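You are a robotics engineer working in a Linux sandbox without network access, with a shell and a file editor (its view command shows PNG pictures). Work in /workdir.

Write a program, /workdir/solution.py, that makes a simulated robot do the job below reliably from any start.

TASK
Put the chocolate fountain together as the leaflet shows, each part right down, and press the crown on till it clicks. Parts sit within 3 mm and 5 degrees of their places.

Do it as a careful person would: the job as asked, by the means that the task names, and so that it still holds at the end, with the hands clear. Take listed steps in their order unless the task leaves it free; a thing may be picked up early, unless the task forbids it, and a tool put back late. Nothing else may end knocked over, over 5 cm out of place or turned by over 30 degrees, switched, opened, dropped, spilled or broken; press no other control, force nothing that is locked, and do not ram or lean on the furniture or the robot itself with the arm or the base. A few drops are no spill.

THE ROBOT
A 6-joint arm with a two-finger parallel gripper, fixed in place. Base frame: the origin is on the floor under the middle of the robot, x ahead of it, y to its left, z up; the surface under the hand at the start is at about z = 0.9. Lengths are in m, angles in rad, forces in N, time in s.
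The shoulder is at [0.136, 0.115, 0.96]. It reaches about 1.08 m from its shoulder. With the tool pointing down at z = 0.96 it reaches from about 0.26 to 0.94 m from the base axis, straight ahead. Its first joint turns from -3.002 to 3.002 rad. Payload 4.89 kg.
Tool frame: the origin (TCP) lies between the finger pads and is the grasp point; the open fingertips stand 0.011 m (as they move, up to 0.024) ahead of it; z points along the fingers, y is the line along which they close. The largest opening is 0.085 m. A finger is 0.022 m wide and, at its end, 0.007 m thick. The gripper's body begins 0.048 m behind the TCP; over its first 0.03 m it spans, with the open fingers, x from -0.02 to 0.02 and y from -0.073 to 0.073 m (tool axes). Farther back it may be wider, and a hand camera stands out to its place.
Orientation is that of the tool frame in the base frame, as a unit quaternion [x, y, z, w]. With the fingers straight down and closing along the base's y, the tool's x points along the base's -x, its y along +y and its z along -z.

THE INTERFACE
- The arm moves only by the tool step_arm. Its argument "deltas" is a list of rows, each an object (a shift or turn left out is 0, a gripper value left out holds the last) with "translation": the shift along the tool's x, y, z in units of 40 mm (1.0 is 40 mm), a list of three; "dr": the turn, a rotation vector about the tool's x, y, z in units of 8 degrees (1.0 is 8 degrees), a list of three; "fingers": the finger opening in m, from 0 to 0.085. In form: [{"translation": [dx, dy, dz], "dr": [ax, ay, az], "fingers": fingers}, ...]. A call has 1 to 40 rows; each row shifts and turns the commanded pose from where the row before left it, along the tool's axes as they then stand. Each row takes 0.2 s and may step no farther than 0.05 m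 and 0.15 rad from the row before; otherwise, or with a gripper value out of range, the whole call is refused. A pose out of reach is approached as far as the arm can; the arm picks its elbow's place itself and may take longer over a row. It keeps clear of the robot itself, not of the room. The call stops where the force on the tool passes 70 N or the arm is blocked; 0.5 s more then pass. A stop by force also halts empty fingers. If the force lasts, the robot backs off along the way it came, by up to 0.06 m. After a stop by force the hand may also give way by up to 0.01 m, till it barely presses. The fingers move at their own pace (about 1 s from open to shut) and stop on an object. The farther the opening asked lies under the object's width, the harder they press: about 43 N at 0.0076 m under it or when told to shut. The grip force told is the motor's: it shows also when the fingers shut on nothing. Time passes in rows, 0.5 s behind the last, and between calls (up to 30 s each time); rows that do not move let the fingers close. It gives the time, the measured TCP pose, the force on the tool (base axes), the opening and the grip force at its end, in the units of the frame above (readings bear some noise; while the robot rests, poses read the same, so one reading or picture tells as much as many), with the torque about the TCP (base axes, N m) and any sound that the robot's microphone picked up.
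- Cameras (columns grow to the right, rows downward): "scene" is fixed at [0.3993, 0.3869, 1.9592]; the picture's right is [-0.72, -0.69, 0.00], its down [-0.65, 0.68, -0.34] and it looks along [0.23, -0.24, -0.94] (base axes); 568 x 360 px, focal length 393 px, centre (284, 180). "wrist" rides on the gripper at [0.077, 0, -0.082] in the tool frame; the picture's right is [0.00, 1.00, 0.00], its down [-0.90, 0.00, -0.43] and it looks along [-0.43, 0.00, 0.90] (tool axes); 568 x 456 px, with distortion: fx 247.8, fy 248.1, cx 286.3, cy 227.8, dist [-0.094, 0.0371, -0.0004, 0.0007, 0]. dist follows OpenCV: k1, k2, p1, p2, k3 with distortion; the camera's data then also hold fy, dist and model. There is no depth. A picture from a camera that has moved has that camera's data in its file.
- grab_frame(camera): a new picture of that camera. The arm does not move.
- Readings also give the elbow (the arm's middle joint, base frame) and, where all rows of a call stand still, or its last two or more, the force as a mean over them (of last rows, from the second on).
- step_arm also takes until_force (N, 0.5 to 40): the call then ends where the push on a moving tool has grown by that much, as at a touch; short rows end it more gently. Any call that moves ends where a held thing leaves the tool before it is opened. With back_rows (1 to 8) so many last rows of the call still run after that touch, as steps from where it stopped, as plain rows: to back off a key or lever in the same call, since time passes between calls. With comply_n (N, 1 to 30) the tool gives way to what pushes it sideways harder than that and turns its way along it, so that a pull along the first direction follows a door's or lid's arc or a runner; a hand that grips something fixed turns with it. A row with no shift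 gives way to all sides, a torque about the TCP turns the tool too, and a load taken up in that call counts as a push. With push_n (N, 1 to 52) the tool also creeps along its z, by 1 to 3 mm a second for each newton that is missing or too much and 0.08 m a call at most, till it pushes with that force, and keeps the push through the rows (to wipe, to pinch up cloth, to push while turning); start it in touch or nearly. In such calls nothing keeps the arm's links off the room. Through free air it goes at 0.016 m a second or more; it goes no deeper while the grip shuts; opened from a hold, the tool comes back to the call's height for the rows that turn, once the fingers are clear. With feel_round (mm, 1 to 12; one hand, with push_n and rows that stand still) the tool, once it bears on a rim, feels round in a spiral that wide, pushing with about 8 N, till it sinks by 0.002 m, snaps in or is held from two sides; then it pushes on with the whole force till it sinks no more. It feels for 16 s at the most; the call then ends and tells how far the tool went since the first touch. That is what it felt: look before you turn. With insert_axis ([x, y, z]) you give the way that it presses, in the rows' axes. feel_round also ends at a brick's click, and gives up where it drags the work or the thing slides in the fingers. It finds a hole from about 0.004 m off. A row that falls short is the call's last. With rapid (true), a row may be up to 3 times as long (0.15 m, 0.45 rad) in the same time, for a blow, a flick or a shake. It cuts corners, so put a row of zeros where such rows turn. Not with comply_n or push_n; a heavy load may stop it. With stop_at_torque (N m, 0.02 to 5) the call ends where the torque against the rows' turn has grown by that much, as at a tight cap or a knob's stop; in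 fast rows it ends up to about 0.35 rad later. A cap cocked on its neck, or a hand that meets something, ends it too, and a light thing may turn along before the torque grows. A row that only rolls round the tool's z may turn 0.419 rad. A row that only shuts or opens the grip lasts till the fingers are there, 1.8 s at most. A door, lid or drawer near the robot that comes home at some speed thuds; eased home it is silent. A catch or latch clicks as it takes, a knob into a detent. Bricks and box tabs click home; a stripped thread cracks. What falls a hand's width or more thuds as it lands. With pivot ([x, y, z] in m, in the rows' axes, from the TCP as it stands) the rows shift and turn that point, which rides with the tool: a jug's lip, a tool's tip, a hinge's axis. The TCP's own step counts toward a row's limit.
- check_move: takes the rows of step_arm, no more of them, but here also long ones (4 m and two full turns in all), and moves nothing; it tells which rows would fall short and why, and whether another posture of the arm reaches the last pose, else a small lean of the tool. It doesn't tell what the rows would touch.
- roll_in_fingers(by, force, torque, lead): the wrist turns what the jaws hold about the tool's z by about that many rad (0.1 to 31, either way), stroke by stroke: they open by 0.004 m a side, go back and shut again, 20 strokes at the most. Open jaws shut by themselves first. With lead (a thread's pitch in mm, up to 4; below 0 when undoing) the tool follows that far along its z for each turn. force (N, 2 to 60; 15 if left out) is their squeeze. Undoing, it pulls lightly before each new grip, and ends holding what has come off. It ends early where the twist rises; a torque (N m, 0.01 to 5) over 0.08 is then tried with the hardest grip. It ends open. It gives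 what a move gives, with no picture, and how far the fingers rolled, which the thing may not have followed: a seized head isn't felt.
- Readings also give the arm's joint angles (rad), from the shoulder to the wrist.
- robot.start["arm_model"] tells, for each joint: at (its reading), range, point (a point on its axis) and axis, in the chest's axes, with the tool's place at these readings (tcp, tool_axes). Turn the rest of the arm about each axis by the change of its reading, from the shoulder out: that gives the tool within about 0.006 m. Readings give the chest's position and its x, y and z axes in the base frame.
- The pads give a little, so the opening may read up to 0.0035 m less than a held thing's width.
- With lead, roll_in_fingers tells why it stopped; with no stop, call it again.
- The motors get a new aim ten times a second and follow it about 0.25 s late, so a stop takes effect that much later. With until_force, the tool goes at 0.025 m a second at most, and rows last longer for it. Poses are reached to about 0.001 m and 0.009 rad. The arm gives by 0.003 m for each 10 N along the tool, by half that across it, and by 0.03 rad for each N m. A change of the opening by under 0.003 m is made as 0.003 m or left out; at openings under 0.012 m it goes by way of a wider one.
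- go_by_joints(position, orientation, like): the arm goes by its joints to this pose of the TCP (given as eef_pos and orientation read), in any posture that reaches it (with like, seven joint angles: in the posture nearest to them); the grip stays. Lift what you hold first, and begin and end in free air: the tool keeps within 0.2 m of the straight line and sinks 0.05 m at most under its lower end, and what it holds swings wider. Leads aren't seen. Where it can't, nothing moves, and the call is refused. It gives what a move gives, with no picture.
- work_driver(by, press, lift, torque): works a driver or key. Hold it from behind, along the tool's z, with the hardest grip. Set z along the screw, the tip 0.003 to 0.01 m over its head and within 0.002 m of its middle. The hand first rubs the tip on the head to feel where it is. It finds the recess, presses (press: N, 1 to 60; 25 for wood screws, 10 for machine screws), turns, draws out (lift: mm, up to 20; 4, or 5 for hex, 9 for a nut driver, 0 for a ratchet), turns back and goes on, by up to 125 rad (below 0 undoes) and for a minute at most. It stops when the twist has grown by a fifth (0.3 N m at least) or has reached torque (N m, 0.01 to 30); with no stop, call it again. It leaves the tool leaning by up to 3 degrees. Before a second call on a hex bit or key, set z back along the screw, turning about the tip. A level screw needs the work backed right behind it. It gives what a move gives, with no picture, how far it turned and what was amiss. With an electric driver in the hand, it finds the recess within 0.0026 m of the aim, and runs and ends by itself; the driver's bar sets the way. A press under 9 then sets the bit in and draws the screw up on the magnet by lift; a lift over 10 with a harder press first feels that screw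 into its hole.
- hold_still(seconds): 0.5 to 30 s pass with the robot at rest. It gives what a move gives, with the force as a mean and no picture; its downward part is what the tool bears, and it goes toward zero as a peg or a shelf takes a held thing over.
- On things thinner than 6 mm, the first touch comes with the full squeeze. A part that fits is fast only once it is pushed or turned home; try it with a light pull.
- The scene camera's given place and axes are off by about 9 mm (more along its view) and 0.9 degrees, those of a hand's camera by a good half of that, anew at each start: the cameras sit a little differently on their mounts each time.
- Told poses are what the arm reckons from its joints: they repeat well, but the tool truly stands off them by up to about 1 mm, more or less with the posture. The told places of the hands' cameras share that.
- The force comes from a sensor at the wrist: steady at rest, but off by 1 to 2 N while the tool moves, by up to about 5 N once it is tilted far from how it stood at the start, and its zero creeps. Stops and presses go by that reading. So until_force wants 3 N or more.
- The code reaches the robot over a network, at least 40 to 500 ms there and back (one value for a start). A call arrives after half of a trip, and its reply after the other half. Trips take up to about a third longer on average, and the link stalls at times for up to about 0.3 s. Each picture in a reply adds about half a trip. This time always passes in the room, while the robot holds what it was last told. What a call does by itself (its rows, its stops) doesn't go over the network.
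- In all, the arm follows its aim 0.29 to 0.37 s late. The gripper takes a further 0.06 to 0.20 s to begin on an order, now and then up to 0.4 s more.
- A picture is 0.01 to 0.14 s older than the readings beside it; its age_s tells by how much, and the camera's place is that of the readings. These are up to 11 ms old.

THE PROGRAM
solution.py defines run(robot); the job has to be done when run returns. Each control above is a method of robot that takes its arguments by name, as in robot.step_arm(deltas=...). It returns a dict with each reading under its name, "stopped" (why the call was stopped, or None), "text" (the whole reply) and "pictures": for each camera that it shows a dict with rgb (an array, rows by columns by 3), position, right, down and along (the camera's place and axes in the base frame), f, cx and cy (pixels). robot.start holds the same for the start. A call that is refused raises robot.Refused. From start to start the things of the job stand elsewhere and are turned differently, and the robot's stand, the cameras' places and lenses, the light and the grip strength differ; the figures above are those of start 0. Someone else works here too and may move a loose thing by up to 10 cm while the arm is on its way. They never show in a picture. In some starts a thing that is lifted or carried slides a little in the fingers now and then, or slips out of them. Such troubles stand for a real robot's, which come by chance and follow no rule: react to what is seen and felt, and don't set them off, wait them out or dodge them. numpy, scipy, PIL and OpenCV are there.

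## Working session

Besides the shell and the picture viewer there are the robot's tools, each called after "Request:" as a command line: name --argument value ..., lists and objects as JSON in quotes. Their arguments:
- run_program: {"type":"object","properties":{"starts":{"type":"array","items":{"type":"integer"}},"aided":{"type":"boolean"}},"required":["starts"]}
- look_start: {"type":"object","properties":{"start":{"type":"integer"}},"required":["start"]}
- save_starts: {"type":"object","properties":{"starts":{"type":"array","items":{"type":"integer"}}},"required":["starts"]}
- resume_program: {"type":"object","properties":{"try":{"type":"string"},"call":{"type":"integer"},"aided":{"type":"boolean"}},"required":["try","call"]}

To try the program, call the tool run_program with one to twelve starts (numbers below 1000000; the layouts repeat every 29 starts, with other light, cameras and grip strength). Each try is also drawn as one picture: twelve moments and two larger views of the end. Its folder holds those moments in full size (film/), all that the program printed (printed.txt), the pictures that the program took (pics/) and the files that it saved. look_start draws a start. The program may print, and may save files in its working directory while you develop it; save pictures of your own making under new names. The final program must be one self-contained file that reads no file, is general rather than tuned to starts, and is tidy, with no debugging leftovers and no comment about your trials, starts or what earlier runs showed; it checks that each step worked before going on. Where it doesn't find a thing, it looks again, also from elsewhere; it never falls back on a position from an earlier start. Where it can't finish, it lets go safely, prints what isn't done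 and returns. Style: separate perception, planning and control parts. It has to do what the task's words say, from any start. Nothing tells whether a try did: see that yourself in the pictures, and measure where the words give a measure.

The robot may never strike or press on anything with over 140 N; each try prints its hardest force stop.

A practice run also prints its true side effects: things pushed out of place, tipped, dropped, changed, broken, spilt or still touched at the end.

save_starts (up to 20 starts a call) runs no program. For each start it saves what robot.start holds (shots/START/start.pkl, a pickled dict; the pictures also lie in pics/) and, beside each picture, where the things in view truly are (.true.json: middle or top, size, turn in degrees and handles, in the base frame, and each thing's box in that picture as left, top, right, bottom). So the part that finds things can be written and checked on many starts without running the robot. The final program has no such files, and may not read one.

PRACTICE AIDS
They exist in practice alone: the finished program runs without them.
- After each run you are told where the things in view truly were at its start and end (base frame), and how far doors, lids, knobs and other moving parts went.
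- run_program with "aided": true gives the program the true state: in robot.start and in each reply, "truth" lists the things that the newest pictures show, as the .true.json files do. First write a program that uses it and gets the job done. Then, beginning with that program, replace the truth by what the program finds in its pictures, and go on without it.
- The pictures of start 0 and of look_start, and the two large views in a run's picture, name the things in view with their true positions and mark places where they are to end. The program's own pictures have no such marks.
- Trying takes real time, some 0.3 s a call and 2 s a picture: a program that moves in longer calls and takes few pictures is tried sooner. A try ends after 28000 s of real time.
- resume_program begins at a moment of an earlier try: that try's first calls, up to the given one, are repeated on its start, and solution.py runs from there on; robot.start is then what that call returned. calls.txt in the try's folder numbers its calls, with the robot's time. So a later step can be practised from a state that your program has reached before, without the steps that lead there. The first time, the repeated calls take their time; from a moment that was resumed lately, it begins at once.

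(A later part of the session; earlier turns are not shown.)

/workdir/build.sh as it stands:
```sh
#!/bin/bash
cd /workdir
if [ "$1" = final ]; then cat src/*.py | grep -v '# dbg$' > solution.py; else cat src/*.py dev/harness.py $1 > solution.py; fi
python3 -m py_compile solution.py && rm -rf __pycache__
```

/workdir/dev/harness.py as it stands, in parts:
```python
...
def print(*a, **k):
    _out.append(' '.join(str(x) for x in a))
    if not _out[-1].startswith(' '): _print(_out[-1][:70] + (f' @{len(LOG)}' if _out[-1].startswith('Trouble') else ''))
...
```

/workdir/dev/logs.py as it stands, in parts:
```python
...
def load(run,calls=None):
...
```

Request:
run_program --starts '[219,221,222,225,227,228,229,231,234,237,240,241]' --aided false

```text
start 219: the program ran to its end; ended at 512 s after 256 calls; force stops 0; side effects: none; picture: runs/031_start219/film.png
truly, at the start (base frame, m): fountain base middle [0.764, 0.118, 0.958], turned -91.0 degrees; fountain basin middle [0.85, 0.453, 0.925], turned 91.0 degrees; auger middle [0.878, -0.034, 0.984], turned -91.0 degrees; lower tower middle [0.755, 0.007, 0.953], turned -180.0 degrees; upper tower middle [0.681, 0.475, 0.957], turned 113.0 degrees; large tier middle [0.858, -0.21, 0.925], turned 179.0 degrees; medium tier middle [0.682, -0.126, 0.924], turned -177.0 degrees; small tier middle [0.791, 0.257, 0.922], turned -154.0 degrees; fountain crown middle [0.908, 0.249, 0.919], turned -135.0 degrees; pasta dough piece middle [0.77, -0.41, 0.908], turned 100.0 degrees
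truly, at the end (base frame, m): fountain base middle [0.764, 0.118, 0.958], turned -91.0 degrees; fountain basin middle [0.764, 0.117, 0.995], turned 75.0 degrees; lower tower middle [0.765, 0.117, 1.026], turned 180.0 degrees; upper tower middle [0.765, 0.117, 1.106], turned 83.0 degrees; large tier middle [0.766, 0.117, 1.031], turned -151.0 degrees; medium tier middle [0.765, 0.118, 1.076], turned -176.0 degrees; small tier middle [0.766, 0.117, 1.117], turned -154.0 degrees; fountain crown middle [0.765, 0.117, 1.156], turned -121.0 degrees; pasta dough piece middle [0.77, -0.41, 0.908], turned 100.0 degrees
truly, parts that move: salad spinner lid turns from 0 (shut) to 100 (open) degrees: -0 at the start, -0 to -0 on the way, -0 at the end; spinner basket turns from 0 (shut) to 360 (open) degrees: 0 at the start, 0 to 0 on the way, 0 at the end; salad spinner crank turns from 0 (shut) to 360 (open) degrees: 0 at the start, 0 to 0 on the way, 0 at the end
The fountain is put together and its crown has clicked.

start 221: the program ran to its end; ended at 555 s after 275 calls; force stops 0; side effects: none; picture: runs/031_start221/film.png
truly, at the start (base frame, m): fountain base middle [0.596, 0.231, 0.955], turned 90.0 degrees; fountain basin middle [0.797, 0.603, 0.925], turned 91.0 degrees; auger middle [0.835, 0.07, 0.984], turned -90.0 degrees; lower tower middle [0.651, 0.061, 0.953], turned 85.0 degrees; upper tower middle [0.84, 0.252, 0.957], turned 4.0 degrees; large tier middle [0.835, -0.065, 0.925], turned -90.0 degrees; medium tier middle [0.626, -0.035, 0.924], turned 87.0 degrees; small tier middle [0.773, 0.443, 0.922], turned -27.0 degrees; fountain crown middle [0.634, 0.461, 0.919], turned 133.0 degrees
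truly, at the end (base frame, m): fountain base middle [0.665, 0.231, 0.958], turned 90.0 degrees; fountain basin middle [0.665, 0.231, 0.995], turned 19.0 degrees; upper tower middle [0.666, 0.23, 1.106], turned 3.0 degrees; large tier middle [0.667, 0.231, 1.031], turned -60.0 degrees; medium tier middle [0.666, 0.231, 1.076], turned 102.0 degrees; small tier middle [0.666, 0.23, 1.117], turned -27.0 degrees; fountain crown middle [0.666, 0.23, 1.156], turned 118.0 degrees
truly, parts that move: salad spinner lid turns from 0 (shut) to 100 (open) degrees: -0 at the start, -0 to -0 on the way, -0 at the end; spinner basket turns from 0 (shut) to 360 (open) degrees: 0 at the start, 0 to 0 on the way, 0 at the end; salad spinner crank turns from 0 (shut) to 360 (open) degrees: 0 at the start, 0 to 0 on the way, 0 at the end
The fountain is put together and its crown has clicked.

start 222: the program ran to its end; ended at 574 s after 284 calls; force stops 0; side effects: none; picture: runs/031_start222/film.png
truly, at the start (base frame, m): fountain base middle [0.805, 0.211, 0.958], turned -151.0 degrees; fountain basin middle [0.81, 0.44, 0.925], turned -90.0 degrees; auger middle [0.835, 0.02, 0.984], turned -90.0 degrees; lower tower middle [0.647, 0.007, 0.953], turned -25.0 degrees; upper tower middle [0.626, 0.467, 0.957], turned -90.0 degrees; large tier middle [0.835, -0.115, 0.925], turned -90.0 degrees; medium tier middle [0.641, -0.14, 0.924], turned 175.0 degrees; small tier middle [0.619, 0.312, 0.922], turned -138.0 degrees; fountain crown middle [0.657, 0.546, 0.919], turned 104.0 degrees
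truly, at the end (base frame, m): fountain base middle [0.805, 0.211, 0.958], turned -151.0 degrees; fountain basin middle [0.804, 0.211, 0.995], turned -105.0 degrees; lower tower middle [0.805, 0.211, 1.026], turned -40.0 degrees; upper tower middle [0.805, 0.211, 1.106], turned -135.0 degrees; large tier middle [0.805, 0.211, 1.031], turned -75.0 degrees; medium tier middle [0.805, 0.212, 1.076], turned 134.0 degrees; small tier middle [0.805, 0.211, 1.117], turned -177.0 degrees; fountain crown middle [0.805, 0.211, 1.156], turned 59.0 degrees
truly, parts that move: salad spinner lid turns from 0 (shut) to 100 (open) degrees: -0 at the start, -0 to -0 on the way, -0 at the end; spinner basket turns from 0 (shut) to 360 (open) degrees: 0 at the start, 0 to 0 on the way, 0 at the end; salad spinner crank turns from 0 (shut) to 360 (open) degrees: 0 at the start, 0 to 0 on the way, 0 at the end
Trouble: stopped in row 5: the held thing left the tool; the commanded pose is now the measured one.
The fountain is put together and its crown has clicked.

start 225: the program ran to its end; ended at 643 s after 288 calls; force stops 0; side effects: none; picture: runs/031_start225/film.png
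truly, at the start (base frame, m): fountain base middle [0.69, 0.316, 0.958], turned 91.0 degrees; fountain basin middle [0.81, 0.54, 0.925], turned -90.0 degrees; auger middle [0.835, 0.12, 0.984], turned -90.0 degrees; lower tower middle [0.763, 0.112, 0.953], turned -120.0 degrees; upper tower middle [0.858, 0.384, 0.957], turned 36.0 degrees; large tier middle [0.835, -0.015, 0.925], turned -90.0 degrees; medium tier middle [0.626, -0.013, 0.924], turned -67.0 degrees; small tier middle [0.885, 0.293, 0.922], turned 6.0 degrees; fountain crown middle [0.612, 0.542, 0.919], turned 156.0 degrees
truly, at the end (base frame, m): fountain base middle [0.69, 0.316, 0.958], turned 91.0 degrees; fountain basin middle [0.69, 0.316, 0.995], turned -106.0 degrees; upper tower middle [0.69, 0.315, 1.106], turned 37.0 degrees; large tier middle [0.691, 0.315, 1.031], turned -60.0 degrees; medium tier middle [0.691, 0.315, 1.076], turned -113.0 degrees; small tier middle [0.69, 0.315, 1.117], turned 7.0 degrees; fountain crown middle [0.69, 0.315, 1.156], turned 142.0 degrees
truly, parts that move: salad spinner lid turns from 0 (shut) to 100 (open) degrees: -0 at the start, -0 to -0 on the way, -0 at the end; spinner basket turns from 0 (shut) to 360 (open) degrees: 0 at the start, 0 to 0 on the way, 0 at the end; salad spinner crank turns from 0 (shut) to 360 (open) degrees: 0 at the start, 0 to 0 on the way, 0 at the end
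Trouble: the basin has been moved.
The fountain is put together and its crown has clicked.

start 227: the program ran to its end; ended at 647 s after 302 calls; force stops 0; side effects: none; picture: runs/031_start227/film.png
truly, at the start (base frame, m): fountain base middle [0.61, 0.249, 0.958], turned 19.0 degrees; fountain basin middle [0.735, 0.636, 0.925], turned 91.0 degrees; auger middle [0.735, 0.12, 0.984], turned -90.0 degrees; lower tower middle [0.561, -0.077, 0.953], turned -84.0 degrees; upper tower middle [0.591, 0.645, 0.957], turned -26.0 degrees; large tier middle [0.704, 0.005, 0.925], turned -125.0 degrees; medium tier middle [0.513, 0.017, 0.924], turned 179.0 degrees; small tier middle [0.746, 0.435, 0.922], turned 10.0 degrees; fountain crown middle [0.512, 0.644, 0.919], turned 13.0 degrees
truly, at the end (base frame, m): fountain base middle [0.61, 0.249, 0.958], turned 19.0 degrees; fountain basin middle [0.61, 0.249, 0.995], turned 76.0 degrees; lower tower middle [0.61, 0.249, 1.026], turned -83.0 degrees; upper tower middle [0.61, 0.249, 1.106], turned -58.0 degrees; large tier middle [0.61, 0.249, 1.031], turned -110.0 degrees; medium tier middle [0.61, 0.249, 1.076], turned 150.0 degrees; small tier middle [0.61, 0.249, 1.117], turned 24.0 degrees; fountain crown middle [0.61, 0.249, 1.156], turned -29.0 degrees
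truly, parts that move: salad spinner lid turns from 0 (shut) to 100 (open) degrees: -0 at the start, -0 to -0 on the way, -0 at the end; salad spinner crank turns from 0 (shut) to 360 (open) degrees: 0 at the start, 0 to 0 on the way, 0 at the end; spinner basket turns from 0 (shut) to 360 (open) degrees: 0 at the start, 0 to 0 on the way, 0 at the end
Trouble: the lower tower has been moved.
The fountain is put together and its crown has clicked.

start 228: the program ran to its end; ended at 712 s after 342 calls; force stops 0; side effects: none; picture: runs/031_start228/film.png
truly, at the start (base frame, m): fountain base middle [0.772, 0.258, 0.958], turned 167.0 degrees; fountain basin middle [0.805, 0.575, 0.925], turned -2.0 degrees; auger middle [0.835, 0.12, 0.984], turned -90.0 degrees; lower tower middle [0.614, 0.23, 0.953], turned 81.0 degrees; upper tower middle [0.521, 0.517, 0.92], turned 91.0 degrees; large tier middle [0.832, 0.008, 0.925], turned 98.0 degrees; medium tier middle [0.626, 0.002, 0.924], turned -23.0 degrees; small tier middle [0.845, 0.425, 0.922], turned -85.0 degrees; fountain crown middle [0.607, 0.652, 0.916], turned 13.0 degrees; blue draining board middle [0.765, 0.27, 0.912], turned -90.0 degrees
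truly, at the end (base frame, m): fountain base middle [0.772, 0.258, 0.958], turned 167.0 degrees; fountain basin middle [0.772, 0.258, 0.995], turned -32.0 degrees; lower tower middle [0.773, 0.258, 1.026], turned 80.0 degrees; upper tower middle [0.773, 0.258, 1.106], turned -46.0 degrees; large tier middle [0.773, 0.258, 1.031], turned 112.0 degrees; medium tier middle [0.773, 0.258, 1.076], turned -82.0 degrees; small tier middle [0.773, 0.257, 1.117], turned -85.0 degrees; fountain crown middle [0.773, 0.258, 1.156], turned -23.0 degrees; blue draining board middle [0.765, 0.27, 0.912], turned -90.0 degrees
truly, parts that move: salad spinner lid turns from 0 (shut) to 100 (open) degrees: -0 at the start, -0 to -0 on the way, -0 at the end; spinner basket turns from 0 (shut) to 360 (open) degrees: 0 at the start, 0 to 0 on the way, 0 at the end; salad spinner crank turns from 0 (shut) to 360 (open) degrees: 0 at the start, 0 to 0 on the way, 0 at the end
Trouble: stopped in row 8: the held thing left the tool; the commanded pose is now the measured one.
The fountain is put together and its crown has clicked.

start 229: the program ran to its end; ended at 496 s after 252 calls; force stops 0; side effects: none; picture: runs/031_start229/film.png
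truly, at the start (base frame, m): fountain base middle [0.589, 0.141, 0.958], turned -119.0 degrees; fountain basin middle [0.76, 0.44, 0.925], turned -90.0 degrees; auger middle [0.785, 0.02, 0.984], turned -90.0 degrees; lower tower middle [0.801, 0.228, 0.953], turned 11.0 degrees; upper tower middle [0.614, 0.405, 0.957], turned 171.0 degrees; large tier middle [0.773, -0.194, 0.925], turned 80.0 degrees; medium tier middle [0.551, -0.151, 0.923], turned -153.0 degrees; small tier middle [0.56, 0.314, 0.922], turned 104.0 degrees; fountain crown middle [0.57, 0.501, 0.919], turned 30.0 degrees
truly, at the end (base frame, m): fountain base middle [0.589, 0.141, 0.958], turned -119.0 degrees; fountain basin middle [0.589, 0.14, 0.995], turned -105.0 degrees; upper tower middle [0.59, 0.14, 1.106], turned 141.0 degrees; large tier middle [0.59, 0.141, 1.031], turned 95.0 degrees; medium tier middle [0.59, 0.141, 1.076], turned -140.0 degrees; small tier middle [0.59, 0.14, 1.117], turned 81.0 degrees; fountain crown middle [0.59, 0.14, 1.156], turned 0.0 degrees
truly, parts that move: salad spinner lid turns from 0 (shut) to 100 (open) degrees: -0 at the start, -0 to -0 on the way, -0 at the end; spinner basket turns from 0 (shut) to 360 (open) degrees: 0 at the start, 0 to 0 on the way, 0 at the end; salad spinner crank turns from 0 (shut) to 360 (open) degrees: 0 at the start, 0 to 0 on the way, 0 at the end
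The fountain is put together and its crown has clicked.

start 231: the program ran to its end; ended at 566 s after 259 calls; force stops 0; side effects: none; picture: runs/031_start231/film.png
truly, at the start (base frame, m): fountain base middle [0.72, 0.17, 0.958], turned -90.0 degrees; fountain basin middle [0.81, 0.44, 0.925], turned -90.0 degrees; auger middle [0.835, 0.02, 0.984], turned -90.0 degrees; lower tower middle [0.873, 0.103, 0.953], turned -69.0 degrees; upper tower middle [0.861, 0.271, 0.957], turned 111.0 degrees; large tier middle [0.835, -0.115, 0.925], turned -90.0 degrees; medium tier middle [0.612, -0.128, 0.924], turned 143.0 degrees; small tier middle [0.654, 0.323, 0.922], turned 124.0 degrees; fountain crown middle [0.65, 0.555, 0.919], turned -82.0 degrees
truly, at the end (base frame, m): fountain base middle [0.72, 0.17, 0.958], turned -90.0 degrees; fountain basin middle [0.72, 0.17, 0.995], turned -106.0 degrees; lower tower middle [0.721, 0.169, 1.026], turned -71.0 degrees; upper tower middle [0.721, 0.169, 1.106], turned 140.0 degrees; large tier middle [0.722, 0.17, 1.031], turned -67.0 degrees; medium tier middle [0.721, 0.169, 1.076], turned 113.0 degrees; small tier middle [0.721, 0.169, 1.117], turned 109.0 degrees; fountain crown middle [0.721, 0.169, 1.156], turned -124.0 degrees
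truly, parts that move: salad spinner lid turns from 0 (shut) to 100 (open) degrees: -0 at the start, -0 to -0 on the way, -0 at the end; spinner basket turns from 0 (shut) to 360 (open) degrees: 0 at the start, 0 to 0 on the way, 0 at the end; salad spinner crank turns from 0 (shut) to 360 (open) degrees: 0 at the start, 0 to 0 on the way, 0 at the end
The fountain is put together and its crown has clicked.

start 234: the program ran to its end; ended at 587 s after 278 calls; force stops 0; side effects: none; picture: runs/031_start234/film.png
truly, at the start (base frame, m): fountain base middle [0.66, 0.182, 0.956], turned -3.0 degrees; fountain basin middle [0.856, 0.439, 0.925], turned -90.0 degrees; auger middle [0.88, 0.019, 0.984], turned -90.0 degrees; lower tower middle [0.826, 0.081, 0.953], turned 12.0 degrees; upper tower middle [0.701, 0.41, 0.957], turned -90.0 degrees; large tier middle [0.876, -0.158, 0.925], turned 28.0 degrees; medium tier middle [0.682, -0.122, 0.924], turned 27.0 degrees; small tier middle [0.89, 0.277, 0.922], turned 101.0 degrees; fountain crown middle [0.676, 0.527, 0.919], turned 61.0 degrees
truly, at the end (base frame, m): fountain base middle [0.713, 0.182, 0.958], turned -3.0 degrees; fountain basin middle [0.712, 0.182, 0.995], turned -91.0 degrees; lower tower middle [0.713, 0.182, 1.026], turned 28.0 degrees; upper tower middle [0.713, 0.182, 1.106], turned -106.0 degrees; large tier middle [0.713, 0.183, 1.031], turned 57.0 degrees; medium tier middle [0.713, 0.182, 1.076], turned 42.0 degrees; small tier middle [0.713, 0.182, 1.117], turned 103.0 degrees; fountain crown middle [0.713, 0.182, 1.156], turned 32.0 degrees
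truly, parts that move: salad spinner lid turns from 0 (shut) to 100 (open) degrees: -0 at the start, -0 to -0 on the way, -0 at the end; spinner basket turns from 0 (shut) to 360 (open) degrees: 0 at the start, 0 to 0 on the way, 0 at the end; salad spinner crank turns from 0 (shut) to 360 (open) degrees: 0 at the start, 0 to 0 on the way, 0 at the end
The fountain is put together and its crown has clicked.

start 237: the program ran to its end; ended at 274 s after 144 calls; force stops 1, the hardest at 70 N; side effects: none; picture: runs/031_start237/film.png
truly, at the start (base frame, m): fountain base middle [0.609, 0.281, 0.955], turned 176.0 degrees; fountain basin middle [0.81, 0.54, 0.925], turned -90.0 degrees; auger middle [0.835, 0.12, 0.984], turned -90.0 degrees; lower tower middle [0.898, 0.225, 0.953], turned 87.0 degrees; upper tower middle [0.813, 0.307, 0.957], turned 67.0 degrees; large tier middle [0.827, 0.006, 0.925], turned 83.0 degrees; medium tier middle [0.593, -0.039, 0.923], turned 12.0 degrees; small tier middle [0.624, 0.114, 0.922], turned 100.0 degrees; fountain crown middle [0.663, 0.643, 0.919], turned 107.0 degrees
truly, at the end (base frame, m): fountain base middle [0.685, 0.247, 0.958], turned 170.0 degrees; fountain basin middle [0.684, 0.248, 0.995], turned -84.0 degrees; auger middle [0.863, 0.112, 0.984], turned -91.0 degrees; lower tower middle [0.913, 0.218, 0.953], turned 84.0 degrees; upper tower middle [0.824, 0.301, 0.957], turned 66.0 degrees; large tier middle [0.845, 0.002, 0.925], turned 86.0 degrees; medium tier middle [0.6, -0.046, 0.921], turned 7.0 degrees; small tier middle [0.637, 0.107, 0.922], turned 100.0 degrees; fountain crown middle [0.673, 0.634, 0.919], turned 108.0 degrees
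Trouble: the base is not to be found.
Trouble: the base is not to be found.
Trouble: the base is not to be found.
Giving up: the base is not to be found.
Not done: set on the basin, set on the auger, set on the lower tower, set on the large tier, set on the upper tower, set on the medium tier, set on the small tier, set on the crown, press the crown on.

start 240: the program ran to its end; ended at 551 s after 270 calls; force stops 0; side effects: none; picture: runs/031_start240/film.png
truly, at the start (base frame, m): fountain base middle [0.758, 0.276, 0.958], turned -99.0 degrees; fountain basin middle [0.744, 0.605, 0.925], turned -173.0 degrees; auger middle [0.785, 0.07, 0.984], turned -90.0 degrees; lower tower middle [0.49, 0.084, 0.925], turned -98.0 degrees; upper tower middle [0.83, 0.436, 0.957], turned -3.0 degrees; large tier middle [0.785, -0.065, 0.925], turned -90.0 degrees; medium tier middle [0.611, -0.049, 0.924], turned 47.0 degrees; small tier middle [0.572, 0.335, 0.922], turned -121.0 degrees; fountain crown middle [0.606, 0.618, 0.917], turned 9.0 degrees; blue draining board middle [0.715, 0.22, 0.912], turned -90.0 degrees
truly, at the end (base frame, m): fountain base middle [0.758, 0.276, 0.958], turned -99.0 degrees; fountain basin middle [0.758, 0.277, 0.995], turned 168.0 degrees; upper tower middle [0.758, 0.276, 1.106], turned -18.0 degrees; large tier middle [0.758, 0.277, 1.031], turned -75.0 degrees; medium tier middle [0.758, 0.276, 1.076], turned -13.0 degrees; small tier middle [0.758, 0.277, 1.117], turned -150.0 degrees; fountain crown middle [0.758, 0.276, 1.156], turned -15.0 degrees; blue draining board middle [0.715, 0.22, 0.912], turned -90.0 degrees
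truly, parts that move: salad spinner lid turns from 0 (shut) to 100 (open) degrees: -0 at the start, -0 to -0 on the way, -0 at the end; salad spinner crank turns from 0 (shut) to 360 (open) degrees: 0 at the start, 0 to 0 on the way, 0 at the end; spinner basket turns from 0 (shut) to 360 (open) degrees: 0 at the start, 0 to 0 on the way, 0 at the end
The fountain is put together and its crown has clicked.

start 241: the program ran to its end; ended at 622 s after 257 calls; force stops 0; side effects: none; picture: runs/031_start241/film.png
truly, at the start (base frame, m): fountain base middle [0.669, 0.086, 0.958], turned -101.0 degrees; fountain basin middle [0.81, 0.39, 0.925], turned -90.0 degrees; auger middle [0.835, -0.03, 0.984], turned -90.0 degrees; lower tower middle [0.894, 0.143, 0.953], turned -140.0 degrees; upper tower middle [0.513, 0.361, 0.92], turned 84.0 degrees; large tier middle [0.828, -0.119, 0.925], turned -180.0 degrees; medium tier middle [0.674, -0.123, 0.924], turned 83.0 degrees; small tier middle [0.665, 0.26, 0.922], turned -90.0 degrees; fountain crown middle [0.607, 0.462, 0.919], turned 90.0 degrees; blue draining board middle [0.765, 0.12, 0.912], turned -90.0 degrees
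truly, at the end (base frame, m): fountain base middle [0.669, 0.086, 0.958], turned -101.0 degrees; fountain basin middle [0.668, 0.086, 0.995], turned -105.0 degrees; upper tower middle [0.669, 0.086, 1.106], turned -74.0 degrees; large tier middle [0.669, 0.086, 1.031], turned -164.0 degrees; medium tier middle [0.669, 0.086, 1.076], turned 98.0 degrees; small tier middle [0.669, 0.086, 1.117], turned -104.0 degrees; fountain crown middle [0.669, 0.086, 1.156], turned 48.0 degrees; blue draining board middle [0.765, 0.12, 0.912], turned -90.0 degrees
truly, parts that move: salad spinner lid turns from 0 (shut) to 100 (open) degrees: -0 at the start, -0 to -0 on the way, -0 at the end; spinner basket turns from 0 (shut) to 360 (open) degrees: 0 at the start, 0 to 0 on the way, 0 at the end; salad spinner crank turns from 0 (shut) to 360 (open) degrees: 0 at the start, 0 to 0 on the way, 0 at the end
The fountain is put together and its crown has clicked.
```

View /workdir/runs/031_start237/film.png

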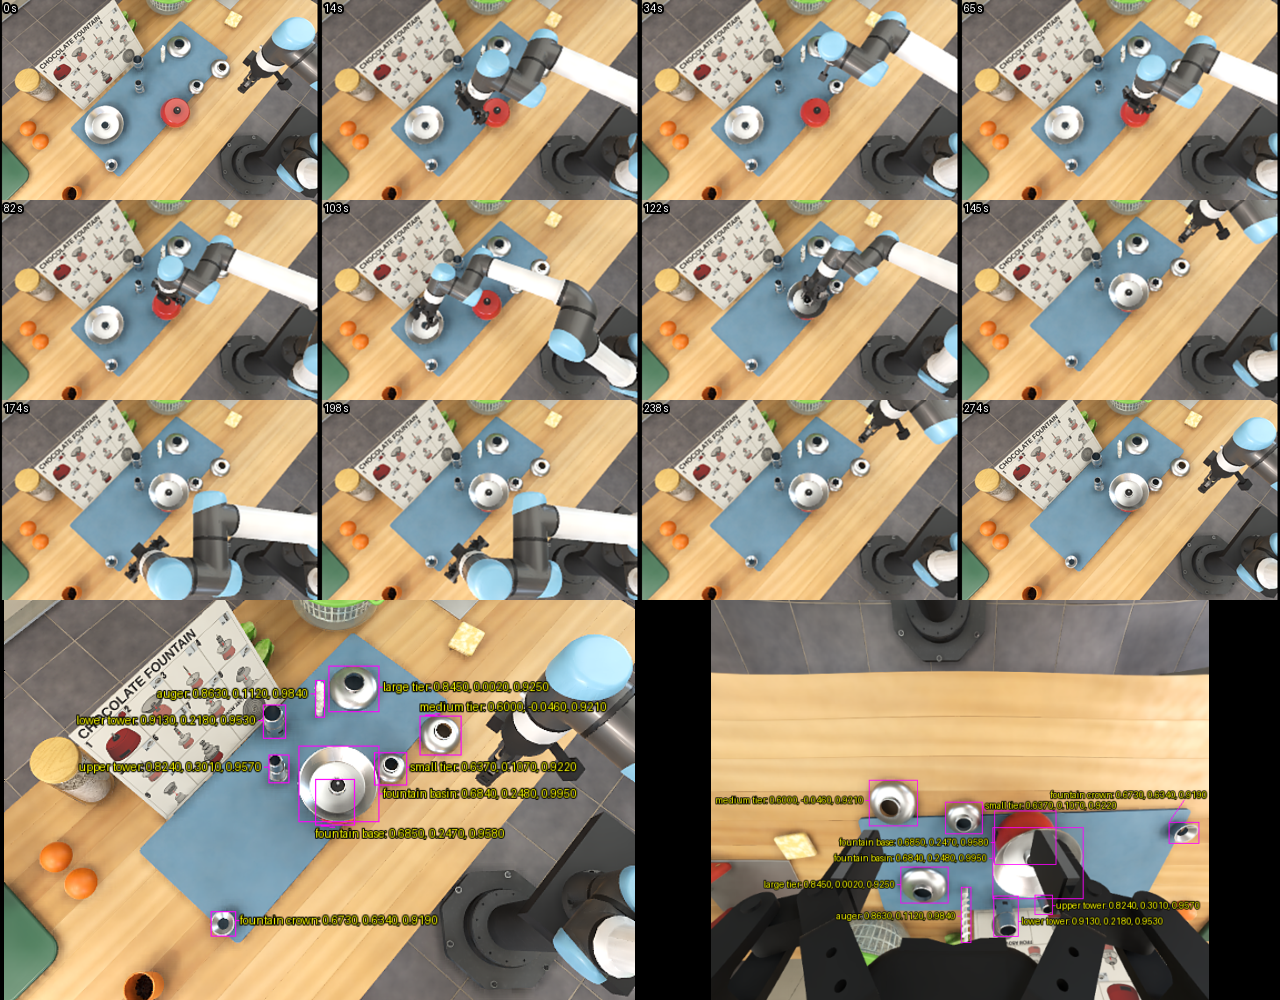

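```bash
cd /workdir/runs/031_start237; ls . pics | head -80; cat printed.txt; cut -c1-260 calls.txt | sed -n 1,80p
```

```text
.:
calls.txt
film
film.png
pics
printed.txt
solution.py

pics:
000_scene.json
000_scene.png
000_wrist.json
000_wrist.png
001_scene.json
001_scene.png
003_wrist.json
003_wrist.png
006_wrist.json
006_wrist.png
008_wrist.json
008_wrist.png
011_wrist.json
011_wrist.png
014_wrist.json
014_wrist.png
018_wrist.json
018_wrist.png
021_wrist.json
021_wrist.png
023_wrist.json
023_wrist.png
026_wrist.json
026_wrist.png
028_wrist.json
028_wrist.png
032_wrist.json
032_wrist.png
047_wrist.json
047_wrist.png
051_wrist.json
051_wrist.png
055_wrist.json
055_wrist.png
059_wrist.json
059_wrist.png
065_wrist.json
065_wrist.png
068_wrist.json
068_wrist.png
071_wrist.json
071_wrist.png
084_wrist.json
084_wrist.png
086_wrist.json
086_wrist.png
089_wrist.json
089_wrist.png
091_wrist.json
091_wrist.png
094_wrist.json
094_wrist.png
098_wrist.json
098_wrist.png
100_wrist.json
100_wrist.png
104_wrist.json
104_wrist.png
106_wrist.json
106_wrist.png
108_wrist.json
108_wrist.png
115_wrist.json
115_wrist.png
118_wrist.json
118_wrist.png
120_wrist.json
120_wrist.png
122_wrist.json
122_wrist.png
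126_wrist.json
Trouble: the base is not to be found.
Trouble: the base is not to be found.
Trouble: the base is not to be found.
Giving up: the base is not to be found.
Not done: set on the basin, set on the auger, set on the lower tower, set on the large tier, set on the upper tower, set on the medium tier, set on the small tier, set on the crown, press the crown on.
1 0.1 s grab_frame
2 3.1 s step_arm
3 3.2 s grab_frame
4 6.0 s step_arm
5 6.2 s grab_frame
6 8.9 s step_arm
7 9.1 s grab_frame
8 14.2 s step_arm
9 14.3 s grab_frame
10 19.3 s step_arm
11 19.4 s grab_frame
12 29.3 s step_arm
13 30.3 s step_arm
14 30.4 s grab_frame
15 34.4 s step_arm
16 34.5 s grab_frame
17 37.8 s step_arm
18 38.0 s grab_frame
19 58.7 s step_arm
20 58.9 s grab_frame
21 62.5 s step_arm
22 62.6 s grab_frame
23 65.0 s step_arm
24 66.4 s step_arm
25 66.6 s grab_frame
26 67.8 s step_arm
27 70.5 s step_arm
28 72.1 s step_arm
29 73.7 s step_arm
30 76.1 s step_arm
31 77.7 s step_arm
32 79.1 s step_arm
33 80.5 s step_arm
34 82.1 s step_arm
35 84.1 s step_arm
36 85.1 s step_arm
37 85.2 s grab_frame
38 90.0 s step_arm
39 91.0 s step_arm
40 91.1 s grab_frame
41 95.0 s step_arm
42 96.0 s step_arm
43 96.1 s grab_frame
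44 97.9 s step_arm
45 103.5 s step_arm
46 103.6 s grab_frame
47 104.8 s step_arm
48 107.6 s step_arm
49 109.0 s step_arm
50 110.8 s step_arm
51 110.9 s grab_frame
52 114.8 s step_arm
53 115.0 s grab_frame
54 116.7 s step_arm
55 119.1 s step_arm
56 119.2 s grab_frame
57 120.8 s step_arm
58 121.8 s step_arm
59 123.5 s step_arm
60 124.9 s step_arm
61 125.7 s step_arm
62 127.1 s step_arm
63 128.7 s step_arm
64 135.5 s step_arm
65 136.5 s step_arm
66 136.6 s grab_frame
67 141.4 s step_arm
68 141.5 s grab_frame
69 145.0 s step_arm
70 145.1 s grab_frame
71 147.9 s step_arm
72 148.0 s grab_frame
73 150.8 s step_arm
74 151.8 s step_arm
75 151.9 s grab_frame
76 155.9 s step_arm
77 156.9 s step_arm
78 157.0 s grab_frame
79 161.8 s step_arm
80 162.0 s grab_frame
```

```bash
cd /workdir && cp solution.py tmp/solution_031.py && cp -r src tmp/src_031 && ./build.sh && cat dev/harness.py
```

```text
# ---- development harness
import pickle as _pk, time as _time, resource as _res
_real_run = run
LOG = []
_N = [0]
def debug(view, bodies):
    im = np.uint8(np.clip(view.image, 0, 255))[:, :, ::-1].copy()
    im = cv2.resize(im, None, fx=2, fy=2, interpolation=cv2.INTER_CUBIC)
    for b in bodies:
        e = outline(view, b, bodies, 4)
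        if not len(e.uv): continue
        off, w = find_edges(view, e, 2)
        for p, o, k in zip(e.uv, off, w):
            cv2.circle(im, tuple(np.int32(((p + .5) * 2 - .5) * 16).tolist()), 16, (0, 255, 0) if k > 0 and abs(o) < .7 else (0, 0, 255), -1, cv2.LINE_AA, 4)
    cv2.imwrite(f'dbg_{_N[0]:02d}.jpg', im[::-1, ::-1], [cv2.IMWRITE_JPEG_QUALITY, 80])
    _out[-1] += f' #{_N[0]} @{len(LOG)}'
    _N[0] += 1
_NAMES={'base':'fountain base','basin':'fountain basin','crown':'fountain crown'}
def truth_error(body):
    for n, kw, o in LOG[::-1]:
        if n == 'grab_frame':
            for t in o.get('truth') or []:
                if t['name'] == _NAMES.get(body.shape.name, body.shape.name):
                    return f"TRUTH {(body.middle - t['centre']) * 1e3} {body.tilt / DEG:.1f}/{t['tilt']}"
            return ''
class _Spy:
    def __init__(s, r):
        s._r = r; s.start = r.start; s.Refused = r.Refused; s.n = 0
    def __getattr__(s, name):
        f = getattr(s._r, name)
        def g(**kw):
            o = f(**kw); s.n += 1
            d = dict(o)
            d['pictures'] = {c: {k: v for k, v in p.items() if k != 'rgb'} for c, p in o.get('pictures', {}).items()}
            LOG.append((name, kw, d))
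            if o.get('stopped') and 'as much as was asked' not in o['stopped']: print(f'{" " * ("left the tool" in o["stopped"])}[call {s.n} stopped: {o["stopped"][:70]}]')
            for l in o.get('text', '').splitlines():
                if l.startswith('heard'): print(f'{" " * ("snap" in l)}[call {s.n} {l}]')
            return o
        return g
_print = print
_out = []
def print(*a, **k):
    _out.append(' '.join(str(x) for x in a))
    if not _out[-1].startswith(' '): _print(_out[-1][:70] + (f' @{len(LOG)}' if _out[-1].startswith('Trouble') else ''))
def run(robot):
    np.set_printoptions(precision=2, suppress=True, linewidth=200)
    t = _time.process_time()
    try:
        _real_run(_Spy(robot))
    finally:
        _out.append(f'cpu {round(_time.process_time() - t)} rss {_res.getrusage(_res.RUSAGE_SELF).ru_maxrss // 1024}')
        open('dbg.txt', 'w').write('\n'.join(_out) + '\n')
        _pk.dump(({k: v for k, v in robot.start.items() if k != 'pictures'}, LOG), open('log.pkl', 'wb'))
```

Request:
run_program --starts '[237]' --aided true

```text
start 237: the program ran to its end; ended at 585 s after 293 calls; force stops 0; side effects: none; picture: runs/032_start237/film.png
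truly, at the start (base frame, m): fountain base middle [0.609, 0.281, 0.955], turned 176.0 degrees; fountain basin middle [0.81, 0.54, 0.925], turned -90.0 degrees; auger middle [0.835, 0.12, 0.984], turned -90.0 degrees; lower tower middle [0.898, 0.225, 0.953], turned 87.0 degrees; upper tower middle [0.813, 0.307, 0.957], turned 67.0 degrees; large tier middle [0.827, 0.006, 0.925], turned 83.0 degrees; medium tier middle [0.593, -0.039, 0.923], turned 12.0 degrees; small tier middle [0.624, 0.114, 0.922], turned 100.0 degrees; fountain crown middle [0.663, 0.643, 0.919], turned 107.0 degrees
truly, at the end (base frame, m): fountain base middle [0.665, 0.281, 0.958], turned 176.0 degrees; fountain basin middle [0.664, 0.281, 0.995], turned -90.0 degrees; upper tower middle [0.664, 0.281, 1.106], turned 66.0 degrees; large tier middle [0.665, 0.281, 1.031], turned 112.0 degrees; medium tier middle [0.664, 0.281, 1.076], turned -11.0 degrees; small tier middle [0.664, 0.281, 1.117], turned 85.0 degrees; fountain crown middle [0.664, 0.281, 1.156], turned 91.0 degrees
truly, parts that move: salad spinner lid turns from 0 (shut) to 100 (open) degrees: -0 at the start, -0 to -0 on the way, -0 at the end; spinner basket turns from 0 (shut) to 360 (open) degrees: 0 at the start, 0 to 0 on the way, 0 at the end; salad spinner crank turns from 0 (shut) to 360 (open) degrees: 0 at the start, 0 to 0 on the way, 0 at the end
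gone: crown
The fountain is put together and its crown has clicked.
```

```bash
cd /workdir/runs; sed -n 1,45p 032_start237/dbg.txt; sed -n 19,45p 032_start237/calls.txt | tr '\n' ';'; echo; python3 - <<'E'
import json,glob,cv2,numpy as np
np.set_printoptions(precision=3,suppress=True)
fs=sorted(glob.glob('031_start237/pics/*wrist.png'))
for f in fs[:24]:
    j=json.load(open(f[:-3]+'json')); print(f[-13:],np.array(j['position']),np.array(j['along']))
ims=[cv2.putText(cv2.imread(f)[::-1,::-1].copy(),f[-13:-10],(5,25),0,.8,(0,255,255),2) for f in fs[9:15]]
cv2.imwrite('/workdir/tmp/m.png',np.vstack([np.hstack(ims[:3]),np.hstack(ims[3:])]))
E
```

```text
 base [np.float64(0.76), np.float64(0.8), np.float64(0.76), np.float64(0.66), np.float64(0.84), np.float64(0.8), 0.0, np.float64(0.81)]
     seen base 0.82
     detect basin True 0.83
     detect large tier True 0.77
     detect medium tier True 0.78
     detect small tier True 0.74
     detect lower tower True 0.55
     detect upper tower True 0.64
     detect crown True 0.69
     detect auger True 0.8
 mount [ 2.21  4.53 -4.17 -0.57  0.46  0.05]
 basin
     seen large tier 0.68
     seen small tier 0.66
     seen upper tower 0.63
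     seen crown 0.68
     seen auger 0.67
  refit base 0.83 [ 0.05  0.02 -0.36] 5.7 TRUTH [-0.81 -0.05 -0.72] 5.7/6
  grip lean 0 z [ 0.1  -0.01 -1.  ] True
  refit base 0.83 [ 0.04 -0.08  0.08] 5.7 TRUTH [-0.77 -0.13 -0.64] 5.7/6
  at grip [-0.27 -0.57 -0.04] [-0.5  0.4  0.4]
  closed 31.6 [0.16 1.19 1.05]
  level [0.61 0.28 0.95] 0.006138162926952545 [0.66 0.28 0.96] 0.062138162926952595
  lower 10 lag [ 0.05 -0.56] err [-0.03 -0.13 -0.42] [ -0.1   0.6 -12. ]
  stack 0.85 [-0.43 -0.06] TRUTH [-0.69 -0.04 -0.42] 0.2/0
  base now 0.040519730693098804 TRUTH [-0.83 -0.11  0.13] 0.0/0
     seen basin 0.88
     seen crown 0.69
  refit basin 0.88 [ 0.37  0.07 -0.09] 0.1 TRUTH [-0.37 -0.04  0.18] 0.1/0
  grip lean -40 z [-0.    0.64 -0.77] True
  refit basin 0.89 [-0.09 -0.56 -0.17] 0.2 TRUTH [-0.46 -0.6   0.01] 0.2/0
  at grip [ 0.44 -0.07 -0.5 ] [-1.6 -1.4  2.2]
  closed 38.8 [-1.52 -1.2   2.29]
  held [ 0.03 -0.59  0.14] 0.1 0.75 0.83  open 38.8 TRUTH [ 0.29 -1.1  -0.09] 0.2/0 #0 @49
  place cost 0.32 z [ 0.    0.65 -0.76]
  held [ 0.36 -0.14  0.39] 0.6 0.85 0.85  open 38.8 TRUTH [-0.19 -0.27 -0.16] 0.8/0 #1 @51
  stack 0.68 [ 0.11 -0.13] TRUTH [-0.72 -0.24  0.13] 0.0/0
  lower 59 lag [0.17 0.68] err [ 0.5  -0.29 -0.31] [-1.9 -0.5  0. ]
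  lower 18 lag [-0.33  0.96] err [ 0.38  0.09 -0.48] [-2.1 -1.4  0.7]
  held [-0.37 -0.56  0.45] 0.6 0.78 0.76  open 38.8 TRUTH [ 0.65 -0.19 -0.36] 0.0/1 #2 @54
  lower 16 lag [-0.71  0.87] err [0.18 0.29 0.12] [-2.  -1.3  0.5]
  lower 14 lag [-0.88  0.59] err [-0.52  0.19 -0.48] [-2.1 -0.7  0.1]
  lower -8 lag [-0.36  0.4 ] err [-0.07  0.31  8.02] [-1.7 -0.6  2.7]
  height 0.0 tilt 0.2
  centre [ 0.07 -0.32] [-1.7 -0.6  2.7]
19 58.5 s step_arm;20 58.7 s grab_frame;21 62.2 s step_arm;22 62.4 s grab_frame;23 64.8 s step_arm;24 66.2 s step_arm;25 66.3 s grab_frame;26 67.5 s step_arm;27 70.3 s step_arm;28 71.9 s step_arm;29 73.6 s step_arm;30 76.0 s step_arm;31 77.6 s step_arm;32 79.0 s step_arm;33 80.4 s step_arm;34 82.0 s step_arm;35 84.0 s step_arm;36 85.0 s step_arm;37 85.1 s grab_frame;38 89.9 s step_arm;39 90.0 s grab_frame;40 93.7 s step_arm;41 93.8 s grab_frame;42 95.5 s step_arm;43 101.2 s step_arm;44 101.3 s grab_frame;45 102.5 s step_arm;
000_wrist.png [0.386 0.098 1.319] [ 0.43   0.    -0.903]
003_wrist.png [0.548 0.002 1.342] [ 0.576  0.004 -0.818]
006_wrist.png [0.546 0.252 1.343] [ 0.576  0.003 -0.818]
008_wrist.png [0.47  0.503 1.309] [ 0.714 -0.001 -0.7  ]
011_wrist.png [0.641 0.301 1.216] [ 0.127  0.727 -0.674]
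014_wrist.png [0.493 0.338 1.208] [ 0.143 -0.079 -0.987]
018_wrist.png [0.399 0.276 1.126] [ 0.908 -0.    -0.419]
021_wrist.png [0.641 0.227 1.216] [ 0.131 -0.725 -0.676]
023_wrist.png [0.54  0.167 1.208] [ 0.085  0.141 -0.986]
026_wrist.png [0.526 0.239 1.219] [ 0.516  0.264 -0.815]
028_wrist.png [0.616 0.21  1.163] [-0.07   0.573 -0.817]
032_wrist.png [0.6   0.205 1.136] [ 0.035  0.422 -0.906]
047_wrist.png [0.632 0.163 1.138] [ 0.204  0.746 -0.635]
051_wrist.png [0.553 0.333 1.139] [ 0.701 -0.327 -0.633]
055_wrist.png [0.699 0.46  1.17 ] [ 0.573  0.42  -0.704]
059_wrist.png [0.81  0.541 1.103] [-0.004  0.246 -0.969]
065_wrist.png [0.81  0.54  1.083] [-0.004  0.245 -0.97 ]
068_wrist.png [0.664 0.282 1.18 ] [-0.002  0.246 -0.969]
071_wrist.png [0.665 0.28  1.137] [-0.002  0.258 -0.966]
084_wrist.png [0.632 0.162 1.139] [ 0.2    0.742 -0.64 ]
086_wrist.png [0.552 0.332 1.139] [ 0.7   -0.324 -0.636]
089_wrist.png [0.531 0.019 1.343] [ 0.579  0.002 -0.816]
091_wrist.png [0.53  0.27  1.341] [ 0.578 -0.001 -0.816]
094_wrist.png [0.459 0.519 1.309] [ 0.713  0.001 -0.701]
```

View /workdir/tmp/m.png

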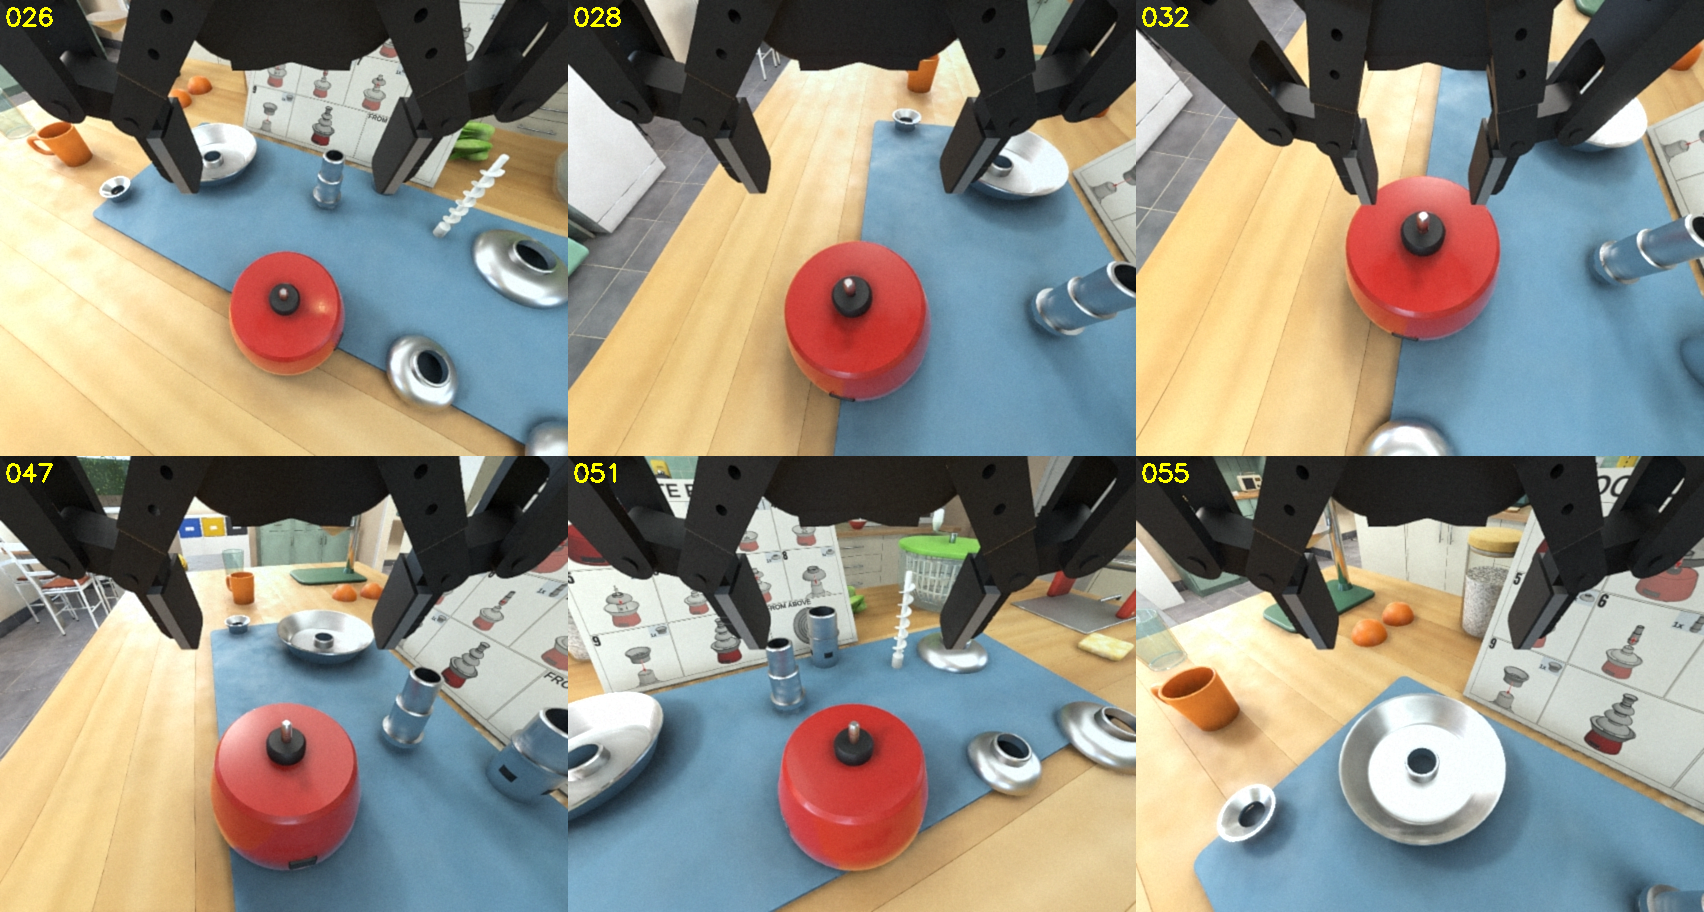

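```bash
cd /workdir/runs; python3 - <<'E'
import json,glob,cv2,numpy as np
fs=sorted(glob.glob('031_start237/pics/*wrist.png'))
ims=[cv2.putText(cv2.imread(f)[::-1,::-1].copy(),f[-13:-10],(5,25),0,.8,(0,255,255),2) for f in fs[17:23]]
cv2.imwrite('/workdir/tmp/m.png',np.vstack([np.hstack(ims[:3]),np.hstack(ims[3:])]))
E
sed -n 52,68p 031_start237/calls.txt | tr '\n' ';'; echo;  sed -n 50,68p 032_start237/calls.txt | tr '\n' ';'; sed -n 45,56p 032_start237/dbg.txt; ls 031_start237/film
```

```text
52 114.8 s step_arm;53 115.0 s grab_frame;54 116.7 s step_arm;55 119.1 s step_arm;56 119.2 s grab_frame;57 120.8 s step_arm;58 121.8 s step_arm;59 123.5 s step_arm;60 124.9 s step_arm;61 125.7 s step_arm;62 127.1 s step_arm;63 128.7 s step_arm;64 135.5 s step_arm;65 136.5 s step_arm;66 136.6 s grab_frame;67 141.4 s step_arm;68 141.5 s grab_frame;
50 113.3 s step_arm;51 113.5 s grab_frame;52 115.2 s step_arm;53 117.6 s step_arm;54 117.7 s grab_frame;55 119.3 s step_arm;56 120.3 s step_arm;57 122.1 s step_arm;58 123.5 s step_arm;59 124.8 s step_arm;60 126.4 s step_arm;61 133.2 s step_arm;62 133.4 s grab_frame;63 138.2 s step_arm;64 138.3 s grab_frame;65 142.9 s step_arm;66 143.0 s grab_frame;67 147.6 s step_arm;68 147.7 s grab_frame;  centre [ 0.07 -0.32] [-1.7 -0.6  2.7]
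  centred [ 0.07 -0.32] [-1.7 -0.6  2.7]
  stack 0.63 [ 0.16 -0.09] TRUTH [-0.56 -0.32  0.12] 0.0/0
  seating 0.87 [-0.69  0.53 -0.34] 0.5 TRUTH [-0.15  0.29 -0.22] 0.5/0 #3 @64
 auger
     seen large tier 0.75
     seen lower tower 0.61
     seen upper tower 0.58
     seen crown 0.27
     seen auger 0.72
gone: crown
     seen large tier 0.75
00_0s.png
01_14s.png
02_34s.png
03_65s.png
04_82s.png
05_103s.png
06_122s.png
07_145s.png
08_174s.png
09_198s.png
10_238s.png
11_274s.png
```

View /workdir/tmp/m.png

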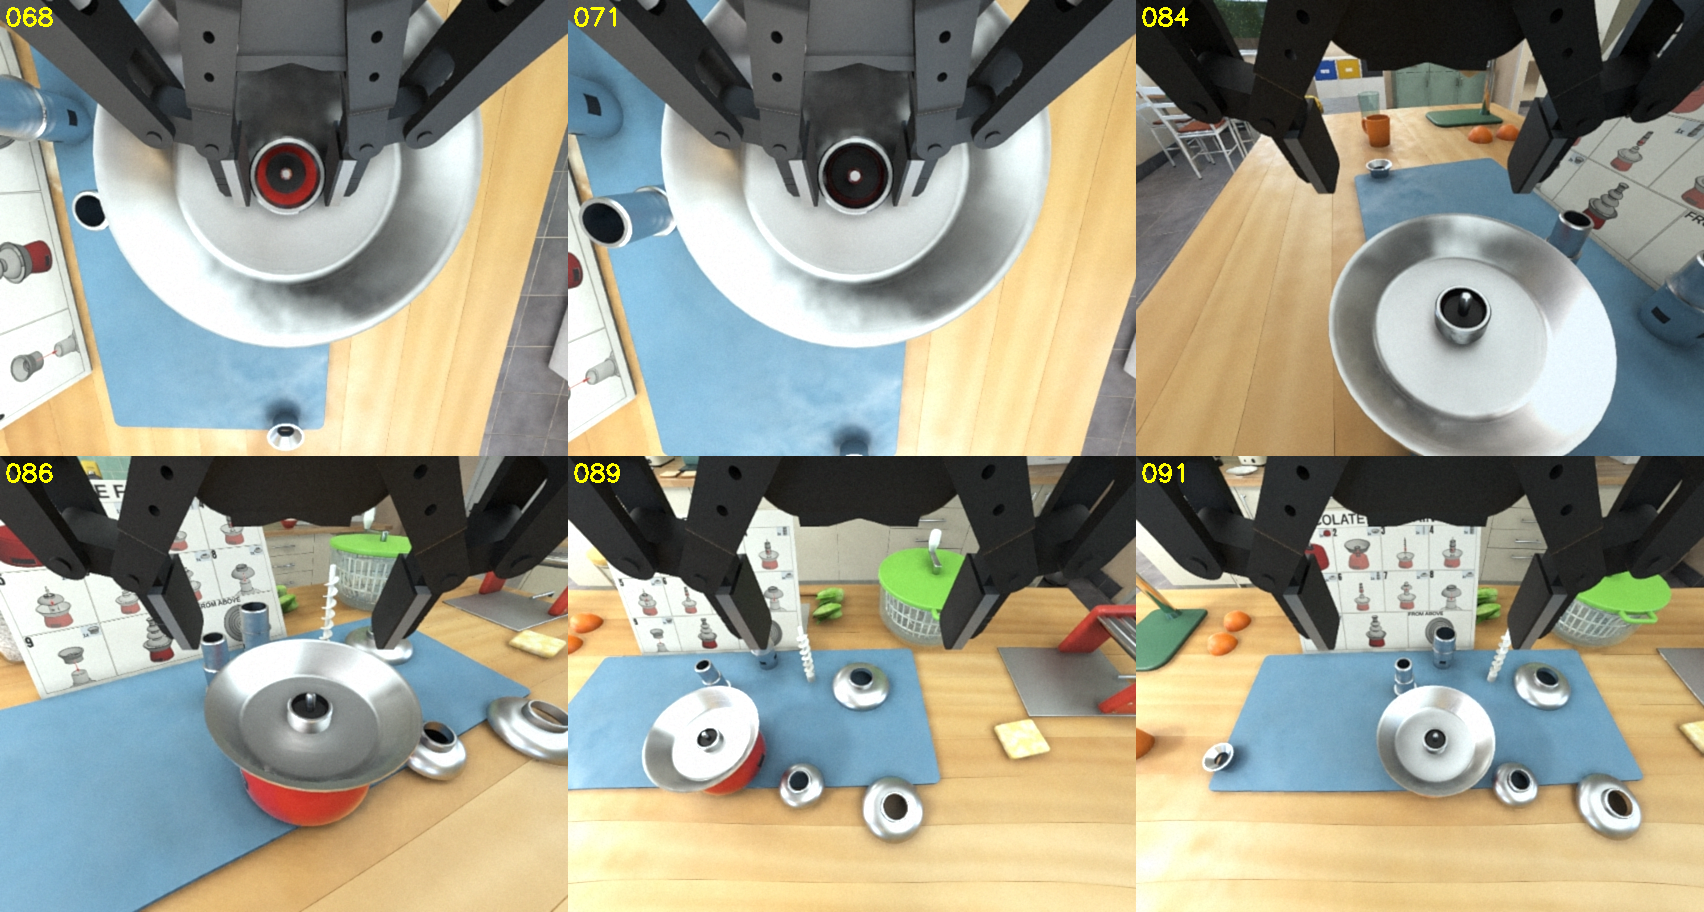

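```bash
cd /workdir && cat > solution.py <<'E'
def run(robot):
    s = robot.start
    print({k: s[k] for k in ("eef_pos", "orientation", "contact_force", "opening", "stopped") if k in s})
    print(s["text"][:500])
E
```

```text
(no output)
```

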